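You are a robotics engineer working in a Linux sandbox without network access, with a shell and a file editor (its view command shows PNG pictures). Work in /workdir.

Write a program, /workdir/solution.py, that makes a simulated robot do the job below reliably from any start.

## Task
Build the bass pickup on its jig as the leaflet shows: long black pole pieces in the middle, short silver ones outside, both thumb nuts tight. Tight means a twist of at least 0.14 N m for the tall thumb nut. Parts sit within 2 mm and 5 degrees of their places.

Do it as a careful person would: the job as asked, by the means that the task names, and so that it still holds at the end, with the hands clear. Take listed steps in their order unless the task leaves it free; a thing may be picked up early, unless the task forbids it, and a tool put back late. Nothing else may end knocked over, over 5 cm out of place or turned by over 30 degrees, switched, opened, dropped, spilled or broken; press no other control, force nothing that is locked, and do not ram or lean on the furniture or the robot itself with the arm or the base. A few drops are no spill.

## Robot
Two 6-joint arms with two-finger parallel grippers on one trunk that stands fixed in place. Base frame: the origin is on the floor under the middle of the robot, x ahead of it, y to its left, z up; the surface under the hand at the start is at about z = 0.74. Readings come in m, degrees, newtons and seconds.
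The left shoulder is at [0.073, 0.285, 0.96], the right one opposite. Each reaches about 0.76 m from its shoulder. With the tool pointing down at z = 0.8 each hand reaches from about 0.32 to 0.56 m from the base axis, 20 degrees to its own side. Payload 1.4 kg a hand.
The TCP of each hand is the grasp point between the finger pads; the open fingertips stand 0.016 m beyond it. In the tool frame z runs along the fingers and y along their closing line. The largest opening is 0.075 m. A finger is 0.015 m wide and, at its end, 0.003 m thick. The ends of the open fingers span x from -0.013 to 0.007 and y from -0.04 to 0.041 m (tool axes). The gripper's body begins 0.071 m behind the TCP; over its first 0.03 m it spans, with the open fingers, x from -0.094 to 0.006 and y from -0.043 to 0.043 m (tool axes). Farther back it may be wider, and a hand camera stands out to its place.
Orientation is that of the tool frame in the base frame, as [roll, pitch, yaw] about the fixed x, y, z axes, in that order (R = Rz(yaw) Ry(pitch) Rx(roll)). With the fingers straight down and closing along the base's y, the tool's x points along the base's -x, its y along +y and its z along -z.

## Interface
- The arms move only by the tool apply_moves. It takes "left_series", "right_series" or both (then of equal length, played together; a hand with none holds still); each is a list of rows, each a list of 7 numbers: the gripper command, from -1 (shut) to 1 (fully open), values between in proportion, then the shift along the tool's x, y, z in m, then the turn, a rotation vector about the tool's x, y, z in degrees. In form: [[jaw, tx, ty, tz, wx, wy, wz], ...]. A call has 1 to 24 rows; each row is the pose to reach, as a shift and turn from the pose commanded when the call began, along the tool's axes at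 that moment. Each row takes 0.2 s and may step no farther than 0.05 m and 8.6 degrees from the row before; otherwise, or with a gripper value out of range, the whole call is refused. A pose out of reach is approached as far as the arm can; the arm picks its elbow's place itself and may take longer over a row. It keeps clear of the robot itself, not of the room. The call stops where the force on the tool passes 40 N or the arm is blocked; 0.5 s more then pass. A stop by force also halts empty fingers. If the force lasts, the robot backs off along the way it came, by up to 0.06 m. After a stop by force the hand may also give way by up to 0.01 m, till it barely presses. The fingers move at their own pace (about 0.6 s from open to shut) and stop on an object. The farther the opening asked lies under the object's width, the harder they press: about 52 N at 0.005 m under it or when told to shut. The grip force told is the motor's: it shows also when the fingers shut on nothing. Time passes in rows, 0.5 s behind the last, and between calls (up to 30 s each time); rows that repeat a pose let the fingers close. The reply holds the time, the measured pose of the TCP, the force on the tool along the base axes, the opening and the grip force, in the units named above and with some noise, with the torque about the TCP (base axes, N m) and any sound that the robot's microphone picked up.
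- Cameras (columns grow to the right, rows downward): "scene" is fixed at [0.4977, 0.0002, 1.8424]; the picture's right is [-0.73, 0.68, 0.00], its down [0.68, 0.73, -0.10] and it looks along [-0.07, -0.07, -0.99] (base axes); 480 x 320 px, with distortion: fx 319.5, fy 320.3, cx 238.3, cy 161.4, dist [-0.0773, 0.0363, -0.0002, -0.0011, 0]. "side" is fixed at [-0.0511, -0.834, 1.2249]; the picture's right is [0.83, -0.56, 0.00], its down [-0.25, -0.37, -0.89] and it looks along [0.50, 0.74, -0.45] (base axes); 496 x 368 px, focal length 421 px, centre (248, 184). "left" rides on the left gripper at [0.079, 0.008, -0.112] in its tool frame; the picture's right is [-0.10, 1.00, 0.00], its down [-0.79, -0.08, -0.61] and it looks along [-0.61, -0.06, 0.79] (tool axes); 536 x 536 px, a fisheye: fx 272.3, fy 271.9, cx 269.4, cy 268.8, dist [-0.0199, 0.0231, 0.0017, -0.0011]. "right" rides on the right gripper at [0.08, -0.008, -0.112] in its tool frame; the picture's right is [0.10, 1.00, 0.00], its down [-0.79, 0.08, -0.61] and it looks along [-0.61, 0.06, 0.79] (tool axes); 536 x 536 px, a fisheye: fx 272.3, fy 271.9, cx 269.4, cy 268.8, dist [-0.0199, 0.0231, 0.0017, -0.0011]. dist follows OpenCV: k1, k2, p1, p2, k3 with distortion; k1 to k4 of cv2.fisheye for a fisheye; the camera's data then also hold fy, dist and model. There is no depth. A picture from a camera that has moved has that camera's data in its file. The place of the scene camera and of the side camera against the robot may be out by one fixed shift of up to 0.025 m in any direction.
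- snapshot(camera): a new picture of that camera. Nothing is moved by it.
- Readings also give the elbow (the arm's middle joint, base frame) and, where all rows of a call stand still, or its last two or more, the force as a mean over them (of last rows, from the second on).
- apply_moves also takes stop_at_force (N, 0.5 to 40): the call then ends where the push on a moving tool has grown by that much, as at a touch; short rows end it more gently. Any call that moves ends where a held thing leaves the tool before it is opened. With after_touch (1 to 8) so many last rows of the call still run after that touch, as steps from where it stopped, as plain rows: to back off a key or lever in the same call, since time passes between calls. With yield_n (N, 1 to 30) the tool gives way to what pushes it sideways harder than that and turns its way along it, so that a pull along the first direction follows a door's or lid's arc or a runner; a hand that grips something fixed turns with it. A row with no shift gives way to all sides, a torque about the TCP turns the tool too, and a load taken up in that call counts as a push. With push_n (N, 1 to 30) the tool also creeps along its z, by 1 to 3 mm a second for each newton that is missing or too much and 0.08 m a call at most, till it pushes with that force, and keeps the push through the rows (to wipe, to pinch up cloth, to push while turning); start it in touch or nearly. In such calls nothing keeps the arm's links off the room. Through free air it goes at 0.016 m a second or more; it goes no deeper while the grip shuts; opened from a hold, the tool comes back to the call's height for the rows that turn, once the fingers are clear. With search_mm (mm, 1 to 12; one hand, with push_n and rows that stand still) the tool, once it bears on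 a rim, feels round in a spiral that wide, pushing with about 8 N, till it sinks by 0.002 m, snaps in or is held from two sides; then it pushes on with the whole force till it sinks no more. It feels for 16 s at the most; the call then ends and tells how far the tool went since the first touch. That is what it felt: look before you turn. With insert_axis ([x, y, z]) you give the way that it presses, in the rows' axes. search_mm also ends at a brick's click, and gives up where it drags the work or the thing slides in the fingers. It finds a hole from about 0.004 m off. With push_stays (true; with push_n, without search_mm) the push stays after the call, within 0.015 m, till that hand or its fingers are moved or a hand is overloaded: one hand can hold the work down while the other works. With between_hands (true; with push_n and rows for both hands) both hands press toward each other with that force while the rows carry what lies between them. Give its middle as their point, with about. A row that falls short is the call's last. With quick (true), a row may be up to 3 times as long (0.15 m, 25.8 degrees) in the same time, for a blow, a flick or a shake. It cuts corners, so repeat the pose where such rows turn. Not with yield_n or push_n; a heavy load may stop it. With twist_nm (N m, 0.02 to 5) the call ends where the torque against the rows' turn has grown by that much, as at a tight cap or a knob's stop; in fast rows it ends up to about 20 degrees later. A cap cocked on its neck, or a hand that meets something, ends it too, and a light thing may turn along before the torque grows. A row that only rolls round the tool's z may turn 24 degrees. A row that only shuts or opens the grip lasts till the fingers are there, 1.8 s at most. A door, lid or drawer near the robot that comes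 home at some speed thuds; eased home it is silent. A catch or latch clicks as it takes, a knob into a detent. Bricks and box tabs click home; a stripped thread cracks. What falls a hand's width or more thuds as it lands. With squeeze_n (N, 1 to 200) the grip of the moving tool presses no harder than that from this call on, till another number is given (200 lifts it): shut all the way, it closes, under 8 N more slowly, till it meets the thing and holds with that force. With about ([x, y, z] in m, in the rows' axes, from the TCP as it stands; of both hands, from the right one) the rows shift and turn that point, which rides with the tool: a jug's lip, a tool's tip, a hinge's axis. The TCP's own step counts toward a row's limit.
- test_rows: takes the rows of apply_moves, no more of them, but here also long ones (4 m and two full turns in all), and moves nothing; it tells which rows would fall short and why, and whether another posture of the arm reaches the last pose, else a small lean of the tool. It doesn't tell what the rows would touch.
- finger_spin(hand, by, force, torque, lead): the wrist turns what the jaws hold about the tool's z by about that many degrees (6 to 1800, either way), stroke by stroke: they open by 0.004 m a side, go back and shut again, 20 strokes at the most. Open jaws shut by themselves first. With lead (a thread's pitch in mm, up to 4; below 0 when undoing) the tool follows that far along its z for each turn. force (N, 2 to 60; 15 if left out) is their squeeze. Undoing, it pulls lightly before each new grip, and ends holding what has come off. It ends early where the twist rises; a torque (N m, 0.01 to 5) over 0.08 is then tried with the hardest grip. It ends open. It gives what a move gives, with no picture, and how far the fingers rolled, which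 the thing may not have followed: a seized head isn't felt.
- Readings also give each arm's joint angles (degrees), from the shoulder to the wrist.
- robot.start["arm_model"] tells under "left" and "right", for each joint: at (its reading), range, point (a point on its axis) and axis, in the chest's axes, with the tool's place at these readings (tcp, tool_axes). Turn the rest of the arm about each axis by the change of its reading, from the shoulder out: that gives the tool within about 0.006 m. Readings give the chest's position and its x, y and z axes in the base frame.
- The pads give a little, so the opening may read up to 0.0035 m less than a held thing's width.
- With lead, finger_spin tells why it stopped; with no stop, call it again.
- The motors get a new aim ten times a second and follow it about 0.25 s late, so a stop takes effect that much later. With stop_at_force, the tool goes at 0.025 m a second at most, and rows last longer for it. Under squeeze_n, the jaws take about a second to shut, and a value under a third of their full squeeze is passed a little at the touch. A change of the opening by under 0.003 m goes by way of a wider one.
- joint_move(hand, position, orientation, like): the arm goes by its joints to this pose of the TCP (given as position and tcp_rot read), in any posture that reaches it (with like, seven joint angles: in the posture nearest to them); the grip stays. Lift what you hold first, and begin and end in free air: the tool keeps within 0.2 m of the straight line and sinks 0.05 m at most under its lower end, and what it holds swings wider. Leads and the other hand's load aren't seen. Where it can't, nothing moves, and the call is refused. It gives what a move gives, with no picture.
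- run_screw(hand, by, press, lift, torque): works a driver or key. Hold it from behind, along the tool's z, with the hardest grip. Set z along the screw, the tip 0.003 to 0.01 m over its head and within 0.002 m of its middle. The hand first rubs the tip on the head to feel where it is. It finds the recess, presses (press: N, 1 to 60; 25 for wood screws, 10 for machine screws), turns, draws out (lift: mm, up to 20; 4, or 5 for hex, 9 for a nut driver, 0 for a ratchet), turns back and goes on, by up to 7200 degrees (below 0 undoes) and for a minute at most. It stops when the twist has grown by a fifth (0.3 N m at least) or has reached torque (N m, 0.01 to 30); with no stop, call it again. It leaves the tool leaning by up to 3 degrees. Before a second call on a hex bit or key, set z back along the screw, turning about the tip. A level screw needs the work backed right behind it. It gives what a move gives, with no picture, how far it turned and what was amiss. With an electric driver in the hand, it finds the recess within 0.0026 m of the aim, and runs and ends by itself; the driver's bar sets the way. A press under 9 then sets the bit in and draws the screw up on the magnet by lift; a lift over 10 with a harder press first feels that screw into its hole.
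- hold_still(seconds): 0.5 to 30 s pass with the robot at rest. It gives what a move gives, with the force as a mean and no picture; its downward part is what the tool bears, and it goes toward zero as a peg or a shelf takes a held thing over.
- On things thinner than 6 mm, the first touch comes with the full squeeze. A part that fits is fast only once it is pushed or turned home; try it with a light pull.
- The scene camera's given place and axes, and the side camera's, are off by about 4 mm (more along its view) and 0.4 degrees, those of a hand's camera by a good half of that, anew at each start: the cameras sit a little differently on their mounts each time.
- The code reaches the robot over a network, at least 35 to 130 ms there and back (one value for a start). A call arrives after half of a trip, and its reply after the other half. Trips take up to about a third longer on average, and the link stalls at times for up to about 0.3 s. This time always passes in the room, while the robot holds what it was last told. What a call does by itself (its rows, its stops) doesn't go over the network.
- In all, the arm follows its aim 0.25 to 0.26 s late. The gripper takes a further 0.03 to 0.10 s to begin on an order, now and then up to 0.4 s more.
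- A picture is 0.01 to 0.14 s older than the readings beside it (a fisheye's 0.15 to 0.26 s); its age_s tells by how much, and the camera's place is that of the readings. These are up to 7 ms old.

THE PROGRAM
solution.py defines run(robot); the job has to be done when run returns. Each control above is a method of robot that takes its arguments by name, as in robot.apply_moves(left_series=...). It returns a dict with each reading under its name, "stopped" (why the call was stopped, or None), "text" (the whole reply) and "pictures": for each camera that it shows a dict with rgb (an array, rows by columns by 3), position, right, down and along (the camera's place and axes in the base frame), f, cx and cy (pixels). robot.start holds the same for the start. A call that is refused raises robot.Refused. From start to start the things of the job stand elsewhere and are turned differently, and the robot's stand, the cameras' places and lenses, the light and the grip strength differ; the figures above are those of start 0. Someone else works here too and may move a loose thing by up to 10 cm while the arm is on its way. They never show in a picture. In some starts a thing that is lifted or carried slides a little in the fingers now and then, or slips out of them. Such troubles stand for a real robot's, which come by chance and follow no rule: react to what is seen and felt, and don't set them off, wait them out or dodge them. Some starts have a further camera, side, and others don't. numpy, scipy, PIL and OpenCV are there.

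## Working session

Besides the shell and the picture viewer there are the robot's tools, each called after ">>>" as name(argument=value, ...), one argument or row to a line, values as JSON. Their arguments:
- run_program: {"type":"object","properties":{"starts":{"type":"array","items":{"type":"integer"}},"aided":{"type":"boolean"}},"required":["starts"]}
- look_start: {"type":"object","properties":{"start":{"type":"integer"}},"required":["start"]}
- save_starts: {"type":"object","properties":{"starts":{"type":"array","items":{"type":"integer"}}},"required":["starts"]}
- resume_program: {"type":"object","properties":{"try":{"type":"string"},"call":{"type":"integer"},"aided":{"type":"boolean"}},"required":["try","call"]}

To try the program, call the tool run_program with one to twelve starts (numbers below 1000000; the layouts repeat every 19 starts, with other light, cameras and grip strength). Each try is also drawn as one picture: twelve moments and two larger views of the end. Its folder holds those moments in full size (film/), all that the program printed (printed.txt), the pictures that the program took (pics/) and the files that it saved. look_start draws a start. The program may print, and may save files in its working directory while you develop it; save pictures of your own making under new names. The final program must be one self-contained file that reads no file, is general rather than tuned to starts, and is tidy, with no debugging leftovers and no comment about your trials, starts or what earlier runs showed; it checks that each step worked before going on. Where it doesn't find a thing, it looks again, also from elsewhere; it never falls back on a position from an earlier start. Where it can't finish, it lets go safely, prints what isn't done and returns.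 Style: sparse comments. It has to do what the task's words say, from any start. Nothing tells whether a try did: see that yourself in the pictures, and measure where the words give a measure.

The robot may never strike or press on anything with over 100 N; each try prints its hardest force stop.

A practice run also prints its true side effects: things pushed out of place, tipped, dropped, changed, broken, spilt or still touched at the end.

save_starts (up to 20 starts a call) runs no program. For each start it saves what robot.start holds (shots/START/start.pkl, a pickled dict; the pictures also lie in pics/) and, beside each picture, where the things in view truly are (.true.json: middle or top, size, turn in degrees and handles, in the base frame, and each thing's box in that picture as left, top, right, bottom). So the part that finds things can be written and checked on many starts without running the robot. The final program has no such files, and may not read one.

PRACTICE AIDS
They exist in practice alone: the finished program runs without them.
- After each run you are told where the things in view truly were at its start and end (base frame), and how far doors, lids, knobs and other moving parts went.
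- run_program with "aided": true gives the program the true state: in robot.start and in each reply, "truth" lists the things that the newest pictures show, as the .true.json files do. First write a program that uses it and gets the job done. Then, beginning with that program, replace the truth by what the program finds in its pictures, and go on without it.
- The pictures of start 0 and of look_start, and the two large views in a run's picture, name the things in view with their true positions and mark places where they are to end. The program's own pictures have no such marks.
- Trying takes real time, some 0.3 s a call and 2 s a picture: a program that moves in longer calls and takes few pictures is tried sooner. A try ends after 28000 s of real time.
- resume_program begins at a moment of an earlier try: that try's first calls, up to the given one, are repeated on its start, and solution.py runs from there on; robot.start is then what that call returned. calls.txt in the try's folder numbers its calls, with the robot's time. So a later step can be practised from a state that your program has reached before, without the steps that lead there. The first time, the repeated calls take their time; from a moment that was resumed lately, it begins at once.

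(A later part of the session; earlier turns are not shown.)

```bash
cd /workdir; cat src/e_arm.py src/f_plan.py
```

```text
# ---------------------------------------------------------------- the arms

LOWEST = np.array([-148, -88, 26, -88, 2, -118.0])
HIGHEST = np.array([173, 118, 175, 88, 178, 118.0])
WRIST = np.array([[0, 0, 1.0], [0, 1, 0], [-1, 0, 0]])
LINKS = [(0.02, 0, 0), (0, 0, 0.264), (0.245, 0, 0.06), (0.074, 0, 0), (0, 0, 0), (0.1663, 0, -0.044)]
BACKLASH = np.array([0.16, 0.04, 0.02, 0.02, 0.08, 0.1])
FRICTION = np.array([0.4, 1.0, 0.9, 0.6, 0.5, 0.6])
NUDGE_ERROR = np.array([0.06, 0.1, 0.15, 0.08, 0.08, 0.1])
# What to expect, and how surely: each joint's offset, its give under load and its backlash, then the shoulder's pose.
ARM_ERRORS = np.array([np.r_[0, 0.5, -0.6, 0.5, 0, 0, 0, -0.7, -0.5, -6.4, -1, 0, np.zeros(10), -0.74, 0],
                       np.r_[0.5, 0.6, 0.6, 2.4, 1.7, 2.4, 0.01, 0.5, 1, 1.7, 2, 1, BACKLASH, 20, 20, 20, 0.25, 0.3, 0.01]])
STAND = (0.188, 0.33, 0.91)
HAND_CORNERS = np.array([*itertools.product((-94, 6), (-45, 45), (-60, -110)), (6, 40, 15), (6, -40, 15), (90, 0, -112)]) * MM
SUBSETS = np.array(list(itertools.product((0, 1), repeat=6)), float)


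def shoulder(side):
    return np.array([0.06, -0.3 * side, 0.96])


def forward(side, q):
    """The tool's frame, and its twist for a degree of each joint."""
    axes = np.array([(0, 0, side), (0, 1, 0), (0, 1, 0), (0, 1, 0), (0, 0, -side), (side, 0, 0)], float)
    R, p, lines = np.eye(3), shoulder(side), []
    for axis, angle, link in zip(axes, q - np.array([0, 0, 90, 0, 90, 0]), LINKS):
        lines.append(np.r_[p, R @ axis])
        R = R @ turn(axis * angle * DEG)
        p = p + R @ link
    R, lines = R @ WRIST, np.array(lines)
    return frame(p, R), np.c_[np.cross(lines[:, 3:], p - lines[:, :3]) @ R, lines[:, 3:] @ R].T * DEG


def inverse(side, T):
    """Joint angles for one or many tool frames. Out of reach, the elbow comes out straight."""
    R = T[..., :3, :3]
    w = T[..., :3, 3] - R @ [0.044, 0, 0.1663] - shoulder(side)
    a = np.arctan2(w[..., 1], w[..., 0])
    c, s = np.cos(a)[..., None], np.sin(a)[..., None]
    M = R @ WRIST.T
    ahead, across = c * M[..., 0, :] + s * M[..., 1, :], c * M[..., 1, :] - s * M[..., 0, :]
    pitch = np.arctan2(-M[..., 2, 0], ahead[..., 0])
    x, z = np.hypot(w[..., 0], w[..., 1]) - 0.02 - 0.074 * np.cos(pitch), w[..., 2] + 0.074 * np.sin(pitch)
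    d, upper, lower = np.hypot(x, z), 0.264, np.hypot(0.245, 0.06)
    lift = np.pi / 2 - np.arctan2(z, x) - np.arccos(np.clip((upper ** 2 + d * d - lower ** 2) / (2 * upper * d), -1, 1))
    elbow = np.arccos(np.clip((d * d - upper ** 2 - lower ** 2) / (2 * upper * lower), -1, 1)) + np.arctan2(0.06, 0.245)
    return np.stack([side * a, lift, elbow, pitch - lift - elbow + np.pi / 2,
                     np.pi / 2 - side * np.arcsin(np.clip(across[..., 0], -1, 1)),
                     side * np.arctan2(-across[..., 2], across[..., 1])], -1) / DEG


def downward(yaw, pitch=0.0):
    """Fingers down, closing level, their tips leaning toward the yaw by the pitch."""
    return rot("z", yaw) @ rot("y", 180 - pitch)


def read_pose(reply, name):
    return frame(reply[name + "_position"], Rotation.from_euler("xyz", reply[name + "_tcp_rot"], degrees=True).as_matrix())


class Mishap(Exception):
    """A step went wrong and is to be tried again."""


class Arm:
    """Moves in true places; its joint readings are off by errors that the world's filter follows."""

    def __init__(self, robot, world, name):
        self.robot, self.world, self.name, self.side = robot, world, name, SIDE[name]
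        self.error = ARM_ERRORS[0].copy()
        self.at = world.allot(self, np.diag(ARM_ERRORS[1] ** 2))
        self.friction, self.extra = np.array([FRICTION, FRICTION]), np.zeros((2, 6))
        self.q, self.held, self.hold, self.opening, self.mounted = None, None, None, 0.075, False
        self.troubles = []
        ahead = frame((0.43, -0.3 * self.side, 0.8), downward(0))
        self.locate(inverse(self.side, ahead))
        world.assume(self.pose, shifted(ahead, [1.5 * MM, 0, 0]), sigmas(1.4, 1.2, 1.4, 99, 99, 99))
        self.q = None
        self.take(robot.start)
        self.sent = self.q.copy()
        view = View(robot.start["pictures"][name])
        self.mount = Frame(world, inv(read_pose(robot.start, name)) @ view.T, spread(2.3, 2.3, 0.15, 0.15))
        self.mount.parent = self

    def correct(self, change):
        self.error = self.error + change
        self.locate(self.q)

    def locate(self, q):
        self.q = q
        by_error = np.c_[np.eye(6), np.diag(self.load(q)), np.eye(6)]
        at_shoulder = frame(shoulder(self.side))
        self.base = at_shoulder @ twist(self.error[18:] * UNITS) @ inv(at_shoulder)
        T, self.J = forward(self.side, q + by_error @ self.error[:18])
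        self.T = self.base @ T
        self.pose = known(self.T)
        self.pose.H[:, self.at] = np.c_[self.J @ by_error, adjoint(inv(T) @ at_shoulder) * UNITS]

    def load(self, q):
        T, J = forward(self.side, q)
        return T[2, :3] @ (J[:3] + np.cross(J[3:].T, [0, 0, -0.1]).T) / DEG

    def take(self, reply):
        self.reply, self.width = reply, reply[self.name + "_gripper_width"]
        q = np.array(reply[self.name + "_joint angles"], float)[[0, 1, 3, 4, 5, 6]]
        T, J = forward(self.side, q)
        weight = 1 / (np.array([0.1] * 3 + [0.04] * 3) * UNITS)
        A = J * weight[:, None]
        q += np.linalg.solve(A.T @ A + np.eye(6) / 0.04 ** 2, A.T @ (untwist(inv(T) @ read_pose(reply, self.name)) * weight))
        if self.q is not None:
            moved, P, i = q - self.q, self.world.P, np.arange(self.at.start, self.at.stop)
            self.error[12:18] = np.clip(self.error[12:18] - moved * (np.abs(moved) > 0.06), -BACKLASH, BACKLASH)
            keep = np.where(np.abs(moved) > 2 * BACKLASH + 0.1, 0, 0.8)
            P[i[12:18]] *= keep[:, None]
            P[:, i[12:18]] *= keep
            P[i[12:18], i[12:18]] += (0.3 * BACKLASH + 0.02) ** 2
            P[i[:6], i[:6]] += 0.006 ** 2 * (np.abs(moved) + np.abs(moved).mean())
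        self.locate(q)

    def ideal(self, T):
        return inverse(self.side, inv(self.base) @ T)

    def angles(self, T):
        """The joint readings at which the tool truly is at T."""
        q = self.ideal(T)
        return q - self.error[:6] - self.error[6:12] * self.load(q)

    def margin(self, T):
        """Degrees to the nearest joint limit, or about as many to the robot's stand."""
        q = self.ideal(T) - self.error[:6]
        x, y, z = np.moveaxis(T[..., :3, :3] @ HAND_CORNERS.T + T[..., :3, 3:], -2, 0)
        clear = np.max([x - STAND[0], np.abs(y) - STAND[1], z - STAND[2]], 0).min(-1)
        return np.minimum(np.minimum(q - LOWEST, HIGHEST - q).min(-1), clear / (2 * MM))

    def shunned(self, T):
        """A cost for frames like those at which something went wrong."""
        q = self.ideal(T)
        return sum(weight * np.exp(-((q - bad) ** 2).sum(-1) / 400) for bad, weight in self.troubles)

    def call(self, series, **options):
        try:
            reply = self.robot.apply_moves(**{self.name + "_series": series}, **options)
        except self.robot.Refused as refusal:
            self.aim_anew()
            return str(refusal)
        self.take(reply)
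        stopped = reply["stopped"]
        if "out of reach" in reply["text"]:
            self.troubles.append((self.sent - self.error[:6], 10))
            stopped = stopped or "a pose is out of reach"
        if stopped:
            self.aim_anew()
        return stopped

    def aim_anew(self):
        """Rows count from the commanded pose, which is not known once a move has ended early."""
        self.sent = self.q.copy()
        for back in (0, 2, 5):
            if self.command(np.clip(self.q - back * np.array([1, 0.4, 0, 0, 0, 0]), LOWEST + back, HIGHEST - back)):
                return

    def command(self, q):
        """Sets the commanded pose outright."""
        T = forward(self.side, q)[0]
        try:
            self.take(self.robot.joint_move(
                hand=self.name, position=T[:3, 3].tolist(), like=np.insert(q, 2, 0).tolist(),
                orientation=Rotation.from_matrix(T[:3, :3]).as_euler("xyz", degrees=True).tolist()))
        except self.robot.Refused:
            return False
        self.sent = q
        return True

    def send(self, rows, opening=None, **options):
        """Sends joint angles, a row for each. Gives the reason if the robot stopped."""
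        self.opening = self.opening if opening is None else opening
        rows = np.clip(rows, LOWEST - [0, 0, 8, 0, 0, 0], HIGHEST)
        way = [self.sent]
        for q in rows:
            x = untwist(inv(forward(self.side, way[-1])[0]) @ forward(self.side, q)[0])
            size = max(norm(x[:3]) / 0.048, norm(x[3:]) / (8.4 * DEG))
            way += [q] if size < 1 else list(np.linspace(way[-1], q, int(np.abs(q - way[-1]).max() / 1.5) + 3)[1:])
        for i in range(1, len(way), 24):
            back = inv(forward(self.side, self.sent)[0])
            moves = [untwist(back @ forward(self.side, q)[0]) / np.array([1] * 3 + [DEG] * 3) for q in way[i:i + 24]]
            self.sent = way[i + len(moves) - 1]
            stopped = self.call([[self.jaw(), *map(float, move)] for move in moves], **options)
            if stopped:
                return stopped

    def jaw(self):
        return float(np.clip(self.opening / 0.0375 - 1, -1, 1))

    def play(self, rows, opening=None, **options):
        stopped = self.send(rows, opening, **options)
        if stopped:
            raise Mishap(stopped.split(";")[0])

    def steps(self, waypoints):
        """Rows that lead through the waypoints, in steps that the robot takes."""
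        way = np.array([self.sent, *waypoints])
        way = np.vstack([np.linspace(a, b, int(np.abs(b - a).max() / 3) + 2)[:-1] for a, b in zip(way, way[1:])] + [way[-1]])
        frames = [forward(self.side, q)[0] for q in way]
        x = np.array([untwist(inv(a) @ b) for a, b in zip(frames, frames[1:])])
        cost = np.maximum(np.linalg.norm(x[:, :3], axis=1) / 0.042, np.linalg.norm(x[:, 3:], axis=1) / (8 * DEG))
        done = np.r_[0, np.cumsum(cost + 1e-9)]
        at = np.linspace(0, done[-1], int(done[-1]) + 2)[1:]
        return np.stack([np.interp(at, done, way[:, j]) for j in range(6)], 1)

    def drag(self, direction, extra=0.0):
        """How far the command has to lead for the joints to move."""
        ahead, back = self.friction + extra
        return np.where(direction > 0, ahead, -back) * (direction != 0)

    @staticmethod
    def lack(direction, short):
        """What each joint's lead lacked, in either direction."""
        return np.array([np.clip(sign * short, -0.4, 0.4) * (direction == sign) for sign in (1, -1)])

    def go(self, *frames, opening=None, free=False):
        """Through the frames by the joints, leading each joint by its friction, which moves in free air teach."""
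        goals = [self.angles(T) for T in frames]
        last = goals[-1] - goals[-2]
        direction = np.sign(last) * (np.abs(last) > 0.3)
        lead = goals[-1] + self.drag(direction) * 0.85
        self.play([*self.steps(goals), lead, lead, goals[-1]], opening)
        self.extra *= 0.6
        if free:
            lack = self.lack(direction * (np.abs(last) > 2), goals[-1] - self.q)
            self.friction = np.clip(self.friction + 0.2 * lack, 0.6 * FRICTION, 1.5 * FRICTION)

    def line(self, T, step=15, opening=None):
        """Straight to T, so many mm a row. The joints are led from the first row on, so that they start together."""
        x = untwist(inv(self.T) @ T)
        count = int(max(norm(x[:3]) / MM, norm(x[3:]) / DEG * 5) / step - 0.01) + 1
        rows = np.array([self.angles(self.T @ twist(x * (i + 1) / count)) for i in range(count)])
        total = rows[-1] - self.q
        led = rows + 0.85 * self.drag(np.sign(total) * (np.abs(total) > 0.3))
        self.play([*led, led[-1], led[-1], rows[-1]], opening)
        self.extra *= 0.6

    def rise(self, mm=30, opening=None):
        self.line(raised(self.T, mm), opening=opening)

    def led(self, frames, share):
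        """Rows from the first frame through the others, in which each moving joint is led by a share of its friction."""
        rows = np.array([self.angles(T) for T in frames])
        rate = np.gradient(rows, axis=0)
        rows += share * self.drag(np.sign(rate) * (np.abs(rate) > 0.1))
        return [*rows[1:], rows[-1]]

    def nudge(self, change):
        """Small joint moves: a short kick frees a joint from its friction for a moment."""
        direction = np.sign(change)
        change = change + (direction * BACKLASH + self.error[12:18]).clip(-2 * BACKLASH, 2 * BACKLASH) * (direction != 0)
        goal, drag, far = self.q + change, self.drag(direction, self.extra), np.abs(change) > 0.55
        kick = np.where(far, goal + 0.85 * drag, self.q + drag + 2.5 * change)
        rows = [*self.steps([np.where(far, kick, self.q)])] * int(far.any())
        self.play([*rows, kick, goal, goal])
        self.extra = np.clip(0.9 * self.extra + 0.5 * self.lack(direction, goal - self.q), -0.4 * FRICTION, 0.4 * FRICTION)

    def best_nudge(self, miss, by_joint):
        """The joint moves that leave the least error, given that each moved joint lands a little off."""
        A = by_joint[None] * SUBSETS[:, None, :]
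        size = (by_joint ** 2).sum(0)
        change = np.linalg.solve(A.transpose(0, 2, 1) @ A + np.diag(0.003 * size + 1e-6), (miss @ A)[..., None])[..., 0]
        left = ((change @ by_joint.T - miss) ** 2).sum(1)
        scatter = SUBSETS * NUDGE_ERROR ** 2 + np.minimum(0.35 * np.abs(change), 0.2) ** 2
        k = np.argmin(left + 0.6 * scatter @ size)
        return change[k] * SUBSETS[k]

    def miss(self, T):
        """The way to T in mm and degrees (along the pads, across them and up), and what each joint does to it."""
        across = unit(self.T[:3, 1] * [1, 1, 0])
        axes = np.kron(np.eye(2), np.array([np.cross(across, UP), across, UP]) @ self.T[:3, :3]) / UNITS[:, None]
        return axes @ untwist(inv(self.T) @ T), axes @ self.J

    def settle(self, T, tolerance, tries=6):
        for _ in range(tries):
            miss, J = self.miss(T)
            change = self.best_nudge(miss / tolerance, J / np.array(tolerance)[:, None])
            if (np.abs(miss) < tolerance).all() or not change.any():
                return
            self.nudge(change)

    def grip(self, opening, **options):
        self.play([self.sent] * 2, opening, **options)

    def view(self, picture=None):
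        view = View(picture or self.robot.snapshot(camera=self.name)["pictures"][self.name])
        view.camera = lambda: self.mount.pose
        view.screens = [(Jaws(self.width), inv(self.mount.local))]
        return view

    def find_mount(self, view):
        """The fingers in the picture tell where the camera sits on the hand."""
        seen = self.mount.pose.inv() @ self.pose
        before = self.world.cov(seen) + spread(0.25, 0.25, 0.05, 0.05)
        best = fit(view, Jaws(self.width), seen.T, before, tries=3000)
        self.mounted = best.quality > 0.6
        if self.mounted:
            self.world.learn(seen, before, best.pose, best.cov)


# ---------------------------------------------------------------- grips

FINGERTIPS = np.array([(x, 0, 15.5) for x in (6.5, -1)]) * MM
TRAVEL = 0.845
ROUND = ("long pole", "short pole", "nut")
RAKED = ("spacer", "bar", "coil", "shell")
ALL_ROUND = range(0, 360, 30)

# Where the fingers take a part, which ways they may close there, its width there, how high over its underside
# the fingertips stay, and how poor the grip is. A rough grip serves only to move the part on the table.
Style = collections.namedtuple("Style", "at yaws width tip cost")
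ROUGH = 1.5
STYLES = {
    "plate": [Style((39.5, 0), (0, 180), 34.5, 5.5, 0)] + [Style((39.5, y), ALL_ROUND, 2.5, 6, ROUGH) for y in (16, -16)],
    "spacer": [Style((0, 0), (0,), 8, 0.8, 0), Style((0, 0), (90,), 48, 0.8, 1)],
    "bar": [Style((0, 0), (0,), 21, 1, 0), Style((22, 0), (0, 180), 21, 1, ROUGH), Style((0, 0), (90,), 69, 1, 2)],
    "coil": [Style((0, 0), (0,), 20.7, 1.5, 0), Style((26, 0), (0, 180), 20.7, 1.5, ROUGH), Style((0, 0), (0,), 20.7, 6, ROUGH)],
    "long pole": [Style((0, 0), (0,), 9.5, 16.5, 0)],
    "short pole": [Style((0, 0), (0,), 9.5, 14.5, 0)],
    "shell": [Style((0, 0), (0,), 59.1, 7, 0), Style((30, 0), (0, 180), 59.1, 4, ROUGH), Style((0, 0), (0,), 59.1, 13.5, ROUGH)],
    "nut": [Style((0, 0), (0,), 20, 20.5, 0)],
}
Hold = collections.namedtuple("Hold", "style pad G")
Grip = collections.namedtuple("Grip", "cost arm hold like opening")
Way = collections.namedtuple("Way", "cost take put")


def holds(kind):
    """The ways to hold a part; G is the tool in the part's frame, pad is the point of the tool that pinches."""
    pad = np.array([0.5 if kind in ROUND or kind == "plate" else 2.5, 0, 12]) * MM
    for style, pitch in itertools.product(STYLES[kind], range(-50, 66, 5)):
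        for yaw in style.yaws:
            R = downward(yaw, pitch)
            rise = ((pad - FINGERTIPS) @ R[2]).max()
            yield Hold(style, pad, frame(np.array([*style.at, style.tip]) * MM + UP * rise - R @ pad, R))


def likenesses(kind):
    """The turns after which a part looks the same."""
    turns = [place(yaw=yaw) for yaw in range(0, 360, 15 if kind in ROUND else 180)]
    flip = frame(2 * SHAPES[kind].middle, rot("x", 180))
    return np.array(turns + [flip @ T for T in turns if "pole" in kind])


def off_table(tools):
    """The tool frames, lifted where the fingertips would touch the table, and by how much."""
    lift = np.maximum(0, TABLE + 0.7 * MM - tools[..., 2, 3] - (tools[..., 2, :3] @ FINGERTIPS.T).min(-1))
    tools = tools.copy()
    tools[..., 2, 3] += lift
    return tools, lift


def bearing(arm, point):
    d = point - shoulder(arm.side)
    return np.arctan2(d[1], d[0]) / DEG


def hand_points(opening):
    """Points on the hand in the tool frame, and the room that each needs."""
    points = []
    for z, back, thick in ((15.5, -1, 2.6), (12, -5.5, 3.2), (8, -11, 3.9), (3, -15.5, 4.8), (-4, -22, 6), (-12, -29, 7.4),
                           (-26, -42, 13.5), (-42, -57, 20), (-56, -70, 27)):
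        for share, side in itertools.product(np.linspace(0, 1, 3 if z > 5 else 6), (1, -1)):
            for y in (0, thick + (2.6 - thick) * share * 0.7):
                points.append((6.5 + (back - 6.5) * share, side * (opening / 2 + y), z, max(0, 4 - z) * 0.08))
    points += [(x, y, z, 6) for x in np.linspace(-94, 6, 6) for y in np.linspace(-47, 47, 6) for z in (-60, -100)]
    points += [(x, y, -112, 6) for x in (25, 45) for y in (-12, 12)] + [(80, y, -112, 20) for y in (-8, 8)]
    points = np.array(points) * MM
    return points[:, :3], points[:, 3]


OPEN_HAND = hand_points(75)[0]


def room_for(points, need, things):
    """The least clearance, in mm, of points in the room from things given as (shape, frame)."""
    room = 0.03
    for shape, T in things:
        local = apply(inv(T), points)
        near = np.linalg.norm(local - shape.middle, axis=1) < shape.radius + 0.04
        if near.any():
            room = min(room, (shape.clearance(local[near]) - need[near]).min())
    return room / MM


def effort(arm, tools):
    """How ill the tool frames suit the arm; infinite where it can't come down to them."""
    tools, lift = off_table(tools)
    high = tools.copy()
    high[..., 2, 3] += 0.03
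    margin = np.minimum(arm.margin(tools), arm.margin(high))
    pitch, roll = np.arcsin(np.clip(-tools[..., 2, 0], -1, 1)) / DEG, np.arcsin(np.clip(tools[..., 2, 1], -1, 1)) / DEG
    stretch = np.maximum(0, 88 - arm.ideal(tools)[..., 2])
    cost = (np.maximum(0, 12 - margin) / 8) ** 2 + (stretch / 32) ** 2 + ((pitch - 5) / 35) ** 2 + (roll / 25) ** 2
    cost = cost + arm.shunned(tools)
    return np.where((margin > 1) & (lift < 3 * MM) & (tools[..., 2, 2] < -0.35), cost, np.inf)


class Planner:
    """Finds grips that take one part from place to place."""

    def __init__(self, world, arms, thing):
        self.arms, self.kind, self.shape = arms, thing.kind, thing.shape
        self.others = [(t.shape, t.T) for t in world.things if t is not thing]
        self.holds, self.likes = list(holds(thing.kind)), likenesses(thing.kind)
        self.outline = self.shape.rims[::max(1, len(self.shape.rims) // 40), :3]
        self.G = self.likes @ np.array([hold.G for hold in self.holds])[:, None]
        self.costs = np.array([hold.style.cost for hold in self.holds])

    def efforts(self, arm, T, seated):
        cost = effort(arm, T @ self.G)
        if seated:
            cost[self.costs >= ROUGH] = np.inf
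            if self.kind == "nut":
                cost = np.max([np.roll(cost, k, 1) for k in range(7)], 0)
        return cost

    def room(self, tool, opening, T):
        """The room, in mm, that the hand has beside the part at T."""
        points, need = hand_points(opening)
        points = apply(tool, points)
        return min(room_for(points + UP * 1.5 * MM, need, self.others), room_for(points, need, [(self.shape, T)]) + 2,
                   (points[:, 2] - TABLE - need).min() / MM + 3.3)

    def grip(self, arm, h, T, efforts, seated=False):
        """The best grip with this hold that has room, or None."""
        hold, best = self.holds[h], None
        for k in np.argsort(efforts):
            if efforts[k] >= (best.cost if best else np.inf):
                break
            tool = off_table(T @ self.G[h, k])[0]
            for gap in (7, 4.5, 2.5 if seated else 3):
                opening = min(hold.style.width + 2 * gap, 75)
                room = self.room(tool, opening, T)
                cost = efforts[k] + (max(0, 4 - room) / 2.5) ** 2 + (7 - gap) / (15 if seated else 5)
                if room > 0.8 and (not best or cost < best.cost):
                    best = Grip(cost, arm, hold, self.likes[k], opening * MM)
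                if room >= 4:
                    break
        return best

    def grips(self, T, seated, count):
        """Some of the best grips at T."""
        found = []
        for arm in self.arms:
            efforts = self.efforts(arm, T, seated)
            order = [h for h in np.argsort(efforts.min(1) + self.costs) if efforts[h].min() < np.inf]
            found += itertools.islice(filter(None, (self.grip(arm, h, T, efforts[h], seated) for h in order)), count)
        return found

    def direct(self, T, goal, seated=True):
        """The best way from T to the goal without letting go, or None."""
        options, best = [], None
        for arm in self.arms:
            here, there = self.efforts(arm, T, False), self.efforts(arm, goal, seated)
            bounds = here.min(1) + there.min(1) + self.costs
            options += [(bounds[h], arm, h, here[h], there[h]) for h in np.flatnonzero(bounds < np.inf)]
        for bound, arm, h, here, there in sorted(options, key=lambda option: option[0]):
            if best and bound >= best.cost:
                break
            take = self.grip(arm, h, T, here)
            put = take and self.grip(arm, h, goal, there, seated)
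            if put and (not best or take.cost + put.cost + self.costs[h] < best.cost):
                best = Way(take.cost + put.cost + self.costs[h], take, put)
        return best

    def free_places(self):
        """Frames on the table where the part has room."""
        places = np.array([frame((x, y, TABLE), rot("z", yaw)) for x in np.arange(0.26, 0.58, 0.025)
                           for y in np.arange(-0.45, 0.48, 0.025) for yaw in range(0, 1 if self.kind in ROUND else 180, 30)])
        points = np.einsum("vij,nj->vni", places[:, :3, :3], self.outline * [1, 1, 0]) + places[:, None, :3, 3]
        room = np.full(len(places), 0.04)
        for shape, T in self.others:
            near = np.linalg.norm(places[:, :3, 3] - T[:3, 3], axis=1) < shape.radius + self.shape.radius + 0.05
            room[near] = np.minimum(room[near], shape.clearance(apply(inv(T), points[near] + UP * 3 * MM)).min(1, initial=1))
        return places[room > 0.014], (0.04 - room[room > 0.014]) * 40

    def least_effort(self, grips, places):
        costs = [effort(g.arm, places[:, None] @ self.likes @ g.hold.G).min(1) + g.cost + g.hold.style.cost for g in grips]
        return np.min(costs + [np.full(len(places), np.inf)], 0)

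    def staged(self, T, goal):
        """A way to a place on the table from which there is a good one to the goal, as (cost, way, place), or None."""
        places, cost = self.free_places()
        cost = cost + self.least_effort(self.grips(T, False, 5), places) + self.least_effort(self.grips(goal, True, 4), places)
        cost += np.linalg.norm(places[:, :3, 3] - T[:3, 3], axis=1) * 2
        found = []
        for v in np.argsort(cost)[:30]:
            first = cost[v] < np.inf and len(found) < 4 and self.direct(T, places[v], False)
            second = first and self.direct(places[v], goal)
            if second:
                found.append((first.cost + second.cost, first, places[v]))
        return min(found, key=lambda option: option[0], default=None)

    def dragged(self, T, point, way):
        """The part's frames as a point of it is drawn along the way, 5 mm apart, while it has room."""
        gyration = (self.shape.high[:2] ** 2).sum() / 4
        for _ in range(16):
            lever = np.cross(UP, T[:3, :3] @ point)
            push = np.linalg.solve(np.eye(3) + np.outer(lever, lever) / gyration, way * 5 * MM)
            T = frame(T[:3, 3] + push, turn(UP * (lever @ push) / gyration) @ T[:3, :3])
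            points = apply(T, self.outline) + UP * 2 * MM
            if abs(T[:3, 1] @ way) < 0.45 or room_for(points, np.zeros(len(points)), self.others) < 4:
                return
            yield T

    def raked(self, T):
        """For a part that no grip reaches: shut fingertips hook behind it and draw it nearer. Gives (grip, pull, place)."""
        slab, best = max(self.shape.slabs, key=lambda s: s.z1), (np.inf, None)
        style = Style((0, 0), (), 0, max(1.0, slab.z1 / MM - 5.5), 0)
        for arm, sign, along, swing in itertools.product(self.arms, QUADRANTS, (0.35, 0.75), (-20, -10, 0, 10, 20)):
            point = np.r_[slab.half * sign * [along, 1], 0]
            heading = bearing(arm, apply(T, point)) + swing
            way, facing = -rot("z", heading)[:, 0], T[:3, 1] * sign[1]
            for pitch in range(20, 56, 5) if facing @ way < -0.6 else ():
                R = downward(heading, pitch)
                tip = apply(T, point + UP * style.tip * MM) + facing * 3.5 * MM - way * 5.5 * MM * np.tan(pitch * DEG)
                hook = frame(tip - R @ FINGERTIPS[0], R)
                cost = float(effort(arm, hook))
                if cost >= best[0] or self.room(hook, 0, T) < 1:
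                    continue
                for step, U in enumerate(self.dragged(T, point, way), 1):
                    end = shifted(hook, way * (5 * step + 4) * MM)
                    if self.room(end, 0, raised(T, -99)) < 1:
                        break
                    total = cost + min(9 - step / 5, *[(self.efforts(a, U, False).min(1) + self.costs).min() for a in self.arms])
                    if total < best[0] and step > 3:
                        best = total, (Grip(cost, arm, Hold(style, None, inv(T) @ hook), None, 0.0), end[:3, 3] - hook[:3, 3], U)
        return best[1]
```

```bash
cd /workdir; cat src/g_find.py src/h_job.py
```

```text
# ---------------------------------------------------------------- finding things

BENCH = (0.17, 0.80, -0.62, 0.68)
BEHIND = (0.62, 0.90, -0.5, 0.5)
GRID = (np.mgrid[:90, :90][::-1].reshape(2, -1).T + 0.5) / 90
SLID = spread(4, 0.2, 0.2, 5)
TIPPED = spread(4, 7, 9, 5)
LEANING = ("plate", "bar", "coil", "shell")

# How many there are, the least quality of a find, and bounds on its brightness and warmth against the table's.
Looks = collections.namedtuple("Looks", "count least bright warm")
ANY = (-9, 9)
LOOKS = {"tray": Looks(1, 0.32, (-1.2, -0.15), (0.08, 9)),
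         "rack": Looks(1, 0.3, (-1.2, -0.15), (0.08, 9)),
         "shell": Looks(1, 0.5, (-0.55, 9), (-0.15, 0.55)),
         "plate": Looks(1, 0.46, ANY, ANY),
         "coil": Looks(2, 0.46, (-9, -0.3), (-0.2, 0.4)),
         "spacer": Looks(2, 0.44, (-0.15, 9), (0.0, 0.65)),
         "nut": Looks(2, 0.45, ANY, (0.15, 9)),
         "bar": Looks(1, 0.45, (-0.8, -0.1), (-0.15, 0.1)),
         "long pole": Looks(4, 0.47, (-9, -0.4), (-9, 0.25)),
         "short pole": Looks(4, 0.33, (-0.4, 9), (-9, 0.2))}
HOLDERS = {"spacer": "tray", "long pole": "rack", "short pole": "rack"}


def level_cov(T, xy, z, tilt, yaw):
    """A spread along the room's axes, for a frame that may lie on its side."""
    A = np.kron(np.eye(2), T[:3, :3].T)
    return A @ spread(xy, z, tilt, yaw) @ A.T


def around(point, radius):
    return point[0] - radius, point[0] + radius, point[1] - radius, point[1] + radius


def clear_part(view):
    """A mask of the picture without the hand."""
    rows, cols = view.rgb.shape[:2]
    uv = GRID * (cols, rows)
    jaws, T = view.screens[0]
    hidden = jaws.blocks(apply(inv(T), view.rays(uv) * 0.3), inv(T)[:3, 3], 2 * MM)
    mask = (view.within(uv, 8) & ~hidden).reshape(90, 90).astype(np.float32)
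    return cv2.resize(cv2.erode(mask, np.ones((2, 2))), (cols, rows))


def clearness(view, shape, T):
    """How well the picture shows a shape at T."""
    seen = inv(view.camera().T) @ T
    eye = inv(seen)[:3, 3]
    share = len(Outline(view, shape, seen, view.screens).p) / max(1, len(shape.edges(eye)[0]))
    steep = (view.camera().T[2, 3] - T[2, 3]) / norm(eye)
    return (share > (0.2 if shape.radius > 0.2 else 0.45)) * share * steep * (0.25 / max(norm(eye), 0.2)) ** 2


class Finder:
    """Looks for things in a set of pictures."""

    def __init__(self, world, views):
        self.world, self.views, self.doubts = world, views, []
        self.masks = [clear_part(view) for view in views]
        for thing in world.things:
            self.explain(thing)

    def explain(self, thing):
        """The edges of a known thing count for no other."""
        for view, mask in zip(self.views, self.masks):
            T = inv(view.camera().T) @ thing.T
            if thing.kind == "leaflet":
                rays = apply(inv(T), view.rays(GRID * mask.shape[::-1]) * 0.8)
                clear = ~thing.shape.blocks(rays, inv(T)[:3, 3], 6 * MM)
                mask *= cv2.resize(clear.reshape(90, 90).astype(np.float32), mask.shape[::-1]) ** 2
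            for u, v in view.lens(apply(T, Outline(view, thing.shape, T).p)):
                cv2.circle(mask, (int(u + 0.5), int(v + 0.5)), 2, 0, -1)

    def weights(self, shape, T):
        return np.array([clearness(view, shape, T) for view in self.views])

    def settle(self, kind, pose, cov):
        """Adds a thing near the pose and fits it to the best pictures. Gives it and its mean quality."""
        thing = self.world.add(kind, pose, cov)
        weights = self.weights(thing.shape, thing.T)
        order = [k for k in np.argsort(-weights)[:4] if weights[k] > max(0.05, 0.15 * weights.max())]
        quality = [self.world.observe(self.views[k], thing) for k in order]
        return thing, np.dot(quality, weights[order]) / (weights[order].sum() + 0.05)

    def rate(self, kind, pose, cov):
        with self.world.supposing():
            thing, quality = self.settle(kind, pose, cov)
            taken = any(overlap(thing, other) for other in self.world.things if other is not thing)
            if not pose.H.any():
                quality *= min(1.0, 1.4 - 1.2 * self.borrowed(thing))
            quality *= 0.85 ** sum(kind == k and norm(thing.centre - p) < 0.008 for k, p in self.world.refuted)
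            rests = apply(thing.T, thing.shape.rims[:, :3])[:, 2].min() > TABLE - 0.005 and abs(
                tilt_of(thing.T) - tilt_of(pose.T)) < 32
            at_edge = kind in LEANING and thing.centre[0] < BENCH[0] + 0.07 and thing.T[2, 3] > TABLE + 0.004
            return quality * (rests and not taken and not at_edge and self.coloured(thing)), kind, pose, cov

    def borrowed(self, thing):
        """The share of its edges that lie on those of known things."""
        weights, shares = self.weights(thing.shape, thing.T), []
        order = np.argsort(-weights)[:3]
        for k in order:
            view, T = self.views[k], inv(self.views[k].camera().T) @ thing.T
            uv = view.lens(apply(T, Outline(view, thing.shape, T, view.screens).p))
            shares.append((view.sample(uv[None], self.masks[k], cv2.INTER_LINEAR) < 0.3).mean() if len(uv) else 0.0)
        return np.dot(shares, weights[order]) / (weights[order].sum() + 1e-6)

    def coloured(self, thing):
        return all(low < value < high for value, (low, high) in zip(self.colour(thing), LOOKS[thing.kind][2:]))

    def colour(self, thing):
        """The brightness of its top against the table's, and how much warmer it is."""
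        slab = max(thing.shape.slabs, key=lambda s: s.half.prod() * (s.z1 + 0.01))
        xy = slab.at + slab.half * np.array(list(itertools.product((-0.5, -0.2, 0.2, 0.5), repeat=2)))
        points = apply(thing.T, np.c_[xy, np.full(len(xy), slab.z1)]) if tilt_of(thing.T) < 45 else apply(
            thing.T, np.c_[xy / 2, np.linspace(0.2, 0.8, len(xy)) * slab.z1])
        a = np.linspace(0, 2 * np.pi, 40)
        ring = np.vstack([np.c_[thing.centre[:2] + (thing.shape.radius + r) * np.c_[np.cos(a), np.sin(a)], 0 * a + TABLE]
                          for r in (0.02, 0.05, 0.09)])
        found, weights = [], self.weights(thing.shape, thing.T)
        for k in np.argsort(-weights)[:3]:
            view = self.views[k]
            own, table = (view.lens(apply(inv(view.camera().T), p))[None] for p in (points, ring))
            own, table = np.median(view.sample(own)[0], 0), view.sample(table)[0][view.sample(table, self.masks[k])[0] > 0.5]
            if weights[k] > 0.05 and len(table) > 9:
                table = table[np.argsort(np.ptp(table, axis=1) / (table.mean(1) + 1) - table.mean(1) / 500)[:len(table) // 2]]
                ratio = np.log((own.clip(0) + 8) / (np.median(table, 0) + 8))
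                found.append((ratio.mean(), ratio[0] - ratio[2]))
        return np.median(found, 0) if found else np.zeros(2)

    def accept(self, options):
        quality, kind, *best = max(options, key=lambda option: option[0], default=(0, "nut"))
        if quality > LOOKS[kind].least:
            thing, _ = self.settle(kind, *best)
            self.explain(thing)
            for holder in self.world.all(HOLDERS.get(kind)):
                if holder.shape.slabs[0].distance(apply(inv(holder.T), thing.centre)[:2], holes=False) < 0:
                    thing.put(thing.pose, 0.0, holder)
            trace("  found", thing, quality, *self.colour(thing))
            return thing

    def missing(self, kind):
        return LOOKS[kind].count - len(self.world.all(kind))

    def search(self, kind, box, lift=0):
        """Looks in the box for things that rest on the table, or about so many mm over it."""
        options, least = [], LOOKS[kind].least
        for template in TEMPLATES[kind]:
            for _, T in template.spots(self.views, self.masks, box, self.missing(kind) + 3, lift=lift):
                options.append(self.rate(kind, known(T), level_cov(T, 5, 5, 12, 5) if lift else level_cov(T, 3, 0.2, 0.2, 3)))
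                if kind in LEANING and options[-1][0] < 0.6 and not lift:
                    leaning = self.rate(kind, known(raised(T, 7)), spread(6, 7, 12, 5))
                    options[-1] = leaning if leaning[0] > options[-1][0] + 0.06 else options[-1]
                if sum(option[0] > least + 0.12 for option in options) >= self.missing(kind):
                    break
        while self.missing(kind) and self.accept(options):
            options = [self.rate(*option[1:]) if option[0] > least else option for option in options if self.missing(kind)]
        self.doubts += [(quality, kind, pose.T[:3, 3]) for quality, kind, pose, _ in options if quality > 0.2]

    def brighter(self, T, inside, outside):
        """How surely the points inside are whiter than those outside."""
        total = count = 0
        for view, mask in zip(self.views, self.masks):
            uv = view.lens(apply(inv(view.camera().T) @ T, np.stack([inside, outside])))
            weight = (view.sample(uv, mask, cv2.INTER_LINEAR) * view.within(uv)).prod(0)
            white = np.log(view.sample(uv, how=cv2.INTER_LINEAR).min(-1) + 8)
            total, count = total + np.tanh((white[0] - white[1]) / 0.15) @ weight, count + weight.sum()
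        return total / (count + 10)

    def search_leaflet(self):
        """Its foot gives a line, and its white margins the place along that."""
        ends = [np.array([(end * x, y, 0) for y in range(-130, 131, 10)]) * MM for end in (1, -1) for x in (205, 216)]
        options = []
        for _, T in TEMPLATES["leaflet"][0].spots(self.views, self.masks, BEHIND, 3):
            with self.world.supposing():
                T = self.settle("leaflet", known(T), level_cov(T, 20, 1, 1, 3))[0].T
            options += [T @ place(x) for x in range(-200, 201, 5)]
        T = max(options, key=lambda T: self.brighter(T, *ends[:2]) + self.brighter(T, *ends[2:]))
        self.explain(self.world.add("leaflet", known(T), spread(3, 3, 1, 1)))

    def search_holders(self):
        for rack, hole in itertools.product(self.world.all("rack"), RACK_HOLES):
            self.accept([self.rate(kind, rack.pose @ place(*hole, 5), spread(0.5, 0.2, 1, 0.1))
                         for kind in ("long pole", "short pole") if self.missing(kind)])
        for tray, x in itertools.product(self.world.all("tray"), (32.5, -32.5)):
            if self.missing("spacer"):
                self.accept([self.rate("spacer", tray.pose @ place(x, 63.6, 14), spread(1.5, 0.3, 0.5, 2))])

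    def search_all(self, box=BENCH):
        for kind in LOOKS:
            if kind in ("spacer", "long pole", "short pole"):
                self.search_holders()
            if self.missing(kind):
                self.search(kind, box)
        for kind in LEANING:
            if self.missing(kind):
                self.search(kind, box, 12)


def overlap(a, b):
    """Whether the first thing lies where the second is."""
    high = a.shape.high
    p = apply(inv(b.T) @ a.T, np.array([(x, 0, z) for x in (-0.6, 0, 0.6) for z in (0.3, 0.7)]) * high)
    holes = b.kind == "rack"
    inside = [(s.distance(p[:, :2], holes) < 0) & (p[:, 2] > s.z0) & (p[:, 2] < s.z1) for s in b.shape.slabs]
    return np.any(inside, 0).mean() > 0.4


# ---------------------------------------------------------------- getting about and looking

# Where the left hand's camera looks at first: the spot (None for the jig), yaw, pitch and distance.
TOUR = [(None, -85, 0, 0.24), (None, 25, 0, 0.25), ((0.64, 0.22), 0, 15, 0.30), ((0.55, 0.5), 30, 0, 0.31),
        ((0.30, 0.36), 20, -20, 0.32), ((0.29, 0.1), -50, -20, 0.31)]
JIG_AREA = (0.33, 0.67, -0.22, 0.27)
SWEEP = [np.array([x, y * sign, TABLE]) for x, sign in ((0.29, 1), (0.47, -1), (0.65, 1)) for y in np.arange(-0.51, 0.52, 0.17)]


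class Failure(Exception):
    """The job can't be finished."""


class Bench:
    def __init__(self, robot):
        self.robot, self.world = robot, World()
        self.arms = [Arm(robot, self.world, name) for name in SIDE]
        self.jig, self.doubts, self.emptied = None, [], []

    def over(self, arm, T, height=TRAVEL):
        """A frame above T that the arm reaches, clear of the leaflet."""
        T = shifted(T, UP * max(0, height - T[2, 3]))
        inward = unit((shoulder(arm.side) - T[:3, 3]) * [1, 1, 0])
        nearer = (shifted(T, inward * step) for step in np.arange(0, 0.12, 0.005))
        return next((U for U in nearer if arm.margin(U) > 1 and self.before_leaflet(U)), T)

    def before_leaflet(self, T):
        return all(leaflet.shape.clearance(apply(inv(leaflet.T) @ T, OPEN_HAND)).min() > 0.025
                   for leaflet in self.world.all("leaflet"))

    def travel(self, arm, T, opening=None):
        """Up, across and down to T, once the other hand is out of the way."""
        for other in self.arms:
            if other is not arm and norm(other.T[:3, 3] - self.rest(other)[:3, 3]) > 0.05:
                self.park(other)
        self.cross(arm, T, opening)

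    def arrive(self, arm, T, opening=None):
        """Travels to T for fine work. Near the edge of its reach the arm's commanded pose drifts, so it is set anew."""
        self.travel(arm, T, opening)
        arm.command(arm.sent)

    def cross(self, arm, T, opening=None):
        def high(U):
            hanging = apply(U @ arm.held.local, arm.held.shape.rims[::20, :3]) if arm.held else np.zeros((0, 3))
            lowest = np.vstack([apply(U, OPEN_HAND), hanging])[:, 2].min()
            return self.over(arm, U, max(TRAVEL, U[2, 3] + TABLE + 0.08 - lowest))

        start, end = high(arm.T), high(T)
        between = [arm.base @ forward(arm.side, q)[0] for q in np.linspace(arm.ideal(start), arm.ideal(end), 8)[1:-1]]
        arm.go(start, *map(high, between), end, T, opening=opening, free=True)

    def rest(self, arm):
        return frame((0.2, -0.5 * arm.side, 0.95), downward(-50 * arm.side))

    def park(self, arm):
        self.cross(arm, self.rest(arm))

    def aimed(self, arm, point, yaw, pitch, distance, off=0.4):
        """The tool's frame that has the point in the free part of its camera's picture."""
        R = downward(yaw, pitch)
        return frame(point - R @ (arm.mount.local[:3, 3] + distance * np.array([-np.sin(off), 0, np.cos(off)])), R)

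    def view_from(self, arm, spot, yaw, pitch, distance):
        for lean in range(pitch, 60, 3):
            T = self.aimed(arm, np.array([*spot[:2], TABLE]), yaw, lean, distance)
            if arm.margin(T) > 6:
                break
        return self.visit(arm, T)

    def visit(self, arm, T):
        """A picture from T, or from as near to it as the hand gets."""
        with contextlib.suppress(Mishap):
            self.travel(arm, T, opening=0.075)
        return arm.view()

    def views_of(self, point, distance, count=2):
        """The steepest pictures of the point that the hands can take, each from another side."""
        options, views, rays = [], [], []
        for arm, swing, pitch, off, more in itertools.product(
                self.arms, range(-100, 101, 25), range(-20, 61, 10), (0.1, 0.35), (0, 0.04, 0.1)):
            T = self.aimed(arm, point, bearing(arm, point) + swing, pitch, distance + more, off)
            if T[2, 3] > TRAVEL - 0.02 and arm.margin(T) > 6:
                ray = unit(apply(T, arm.mount.local[:3, 3]) - point)
                options.append((2 * (1 - ray[2]) + 5 * more + 0.1 * arm.shunned(T), ray, arm, T))
        for _ in range(count):
            options.sort(key=lambda o: o[0] + sum(2 * max(0, 0.45 - norm(o[1] - ray)) for ray in rays)
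                         + np.abs(o[2].ideal(o[3]) - o[2].q).max() / 600)
            for _, ray, arm, T in itertools.islice((o for o in options if self.before_leaflet(o[3])), 1):
                views.append(self.world.keep(self.with_jig(self.visit(arm, T))))
                rays.append(ray)
        return views

    def with_jig(self, view):
        if clearness(view, self.jig.shape, self.jig.T) > 0.12:
            self.world.observe(view, self.jig, least=0.45)
        return view

    def find_jig(self, arm):
        for yaw, distance in ((25, 0.36), (60, 0.33), (0, 0.33)):
            view = self.view_from(arm, (0.47, -0.05 * arm.side), yaw * arm.side, 0, distance)
            for _, T in TEMPLATES["jig"][0].spots([view], [clear_part(view)], JIG_AREA, 2, 1.5):
                jig = self.jig or self.world.add("jig", known(T), spread(40, 0.3, 0.05, 8))
                if self.world.observe(view, jig, least=0.45, guess=inv(view.camera().T) @ T) > 0.45:
                    self.jig = jig
                    return view
                if not self.jig:
                    self.world.forget(jig)
        raise Failure("the jig is not to be seen")

    def survey(self):
        for arm in self.arms:
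            arm.find_mount(arm.view(self.robot.start["pictures"][arm.name]))
        for arm in self.arms[::-1]:
            self.park(arm)
            if not arm.mounted:
                arm.find_mount(arm.view())
        views = []
        for arm in self.arms:
            views.append(self.world.keep(self.find_jig(arm)))
            for spot, yaw, pitch, distance in TOUR:
                spot = np.array(spot) * [1, -arm.side] if spot else self.jig.centre
                views.append(self.world.keep(self.with_jig(self.view_from(arm, spot, -yaw * arm.side, pitch, distance))))
        finder = Finder(self.world, views)
        finder.search_leaflet()
        finder.search_all()
        self.doubts = sorted(finder.doubts, key=lambda doubt: -doubt[0])
        for kind in LOOKS:
            for point in self.likely(kind)[:2]:
                if finder.missing(kind):
                    self.search_at(point, kind)

    def likely(self, kind):
        """Places where a part that is missing may be."""
        holders = [holder.centre for holder in self.world.all(HOLDERS.get(kind))]
        return holders + [point for _, doubted, point in self.doubts if doubted == kind]

    def search_at(self, point, kind):
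        self.doubts = [doubt for doubt in self.doubts if doubt[1] != kind or norm(doubt[2] - point) > 0.05]
        before = list(self.world.things)
        finder = Finder(self.world, self.views_of(np.array([*point[:2], TABLE + 0.01]), 0.22))
        finder.search_all(around(point, 0.135))
        on_jig = point[2] > TABLE + 0.02 and norm((point - self.jig.centre)[:2]) < 0.15
        for lift in (21, 30, 41):
            if on_jig and finder.missing(kind):
                finder.search(kind, around(self.jig.centre, 0.09), lift)
        for thing in self.world.things:
            thing.fresh = thing.fresh or thing not in before

    def loose(self, kind):
        return [thing for thing in self.world.all(kind) if not thing.seat]

    def find(self, kind):
        """The loose parts of a kind; looks until there is one."""
        lost = [point for quality, doubted, point in self.doubts if doubted == kind and quality >= 1]
        places = lost + self.emptied[:1] * (not lost) + self.likely(kind)[:5]
        start = places[0] if places else self.jig.centre
        for point in places + sorted(SWEEP, key=lambda p: norm(p - start)):
            if self.loose(kind):
                break
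            self.search_at(point, kind)
        if not self.loose(kind):
            raise Failure("no " + kind + " is to be found")
        return self.loose(kind)

    def lose(self, thing, point):
        """The thing is not where it was thought to be, but may be near the point."""
        self.doubts = [(1.0, t.kind, point) for t in self.world.things if thing in (t, t.parent)] + self.doubts
        self.world.forget(thing)
```

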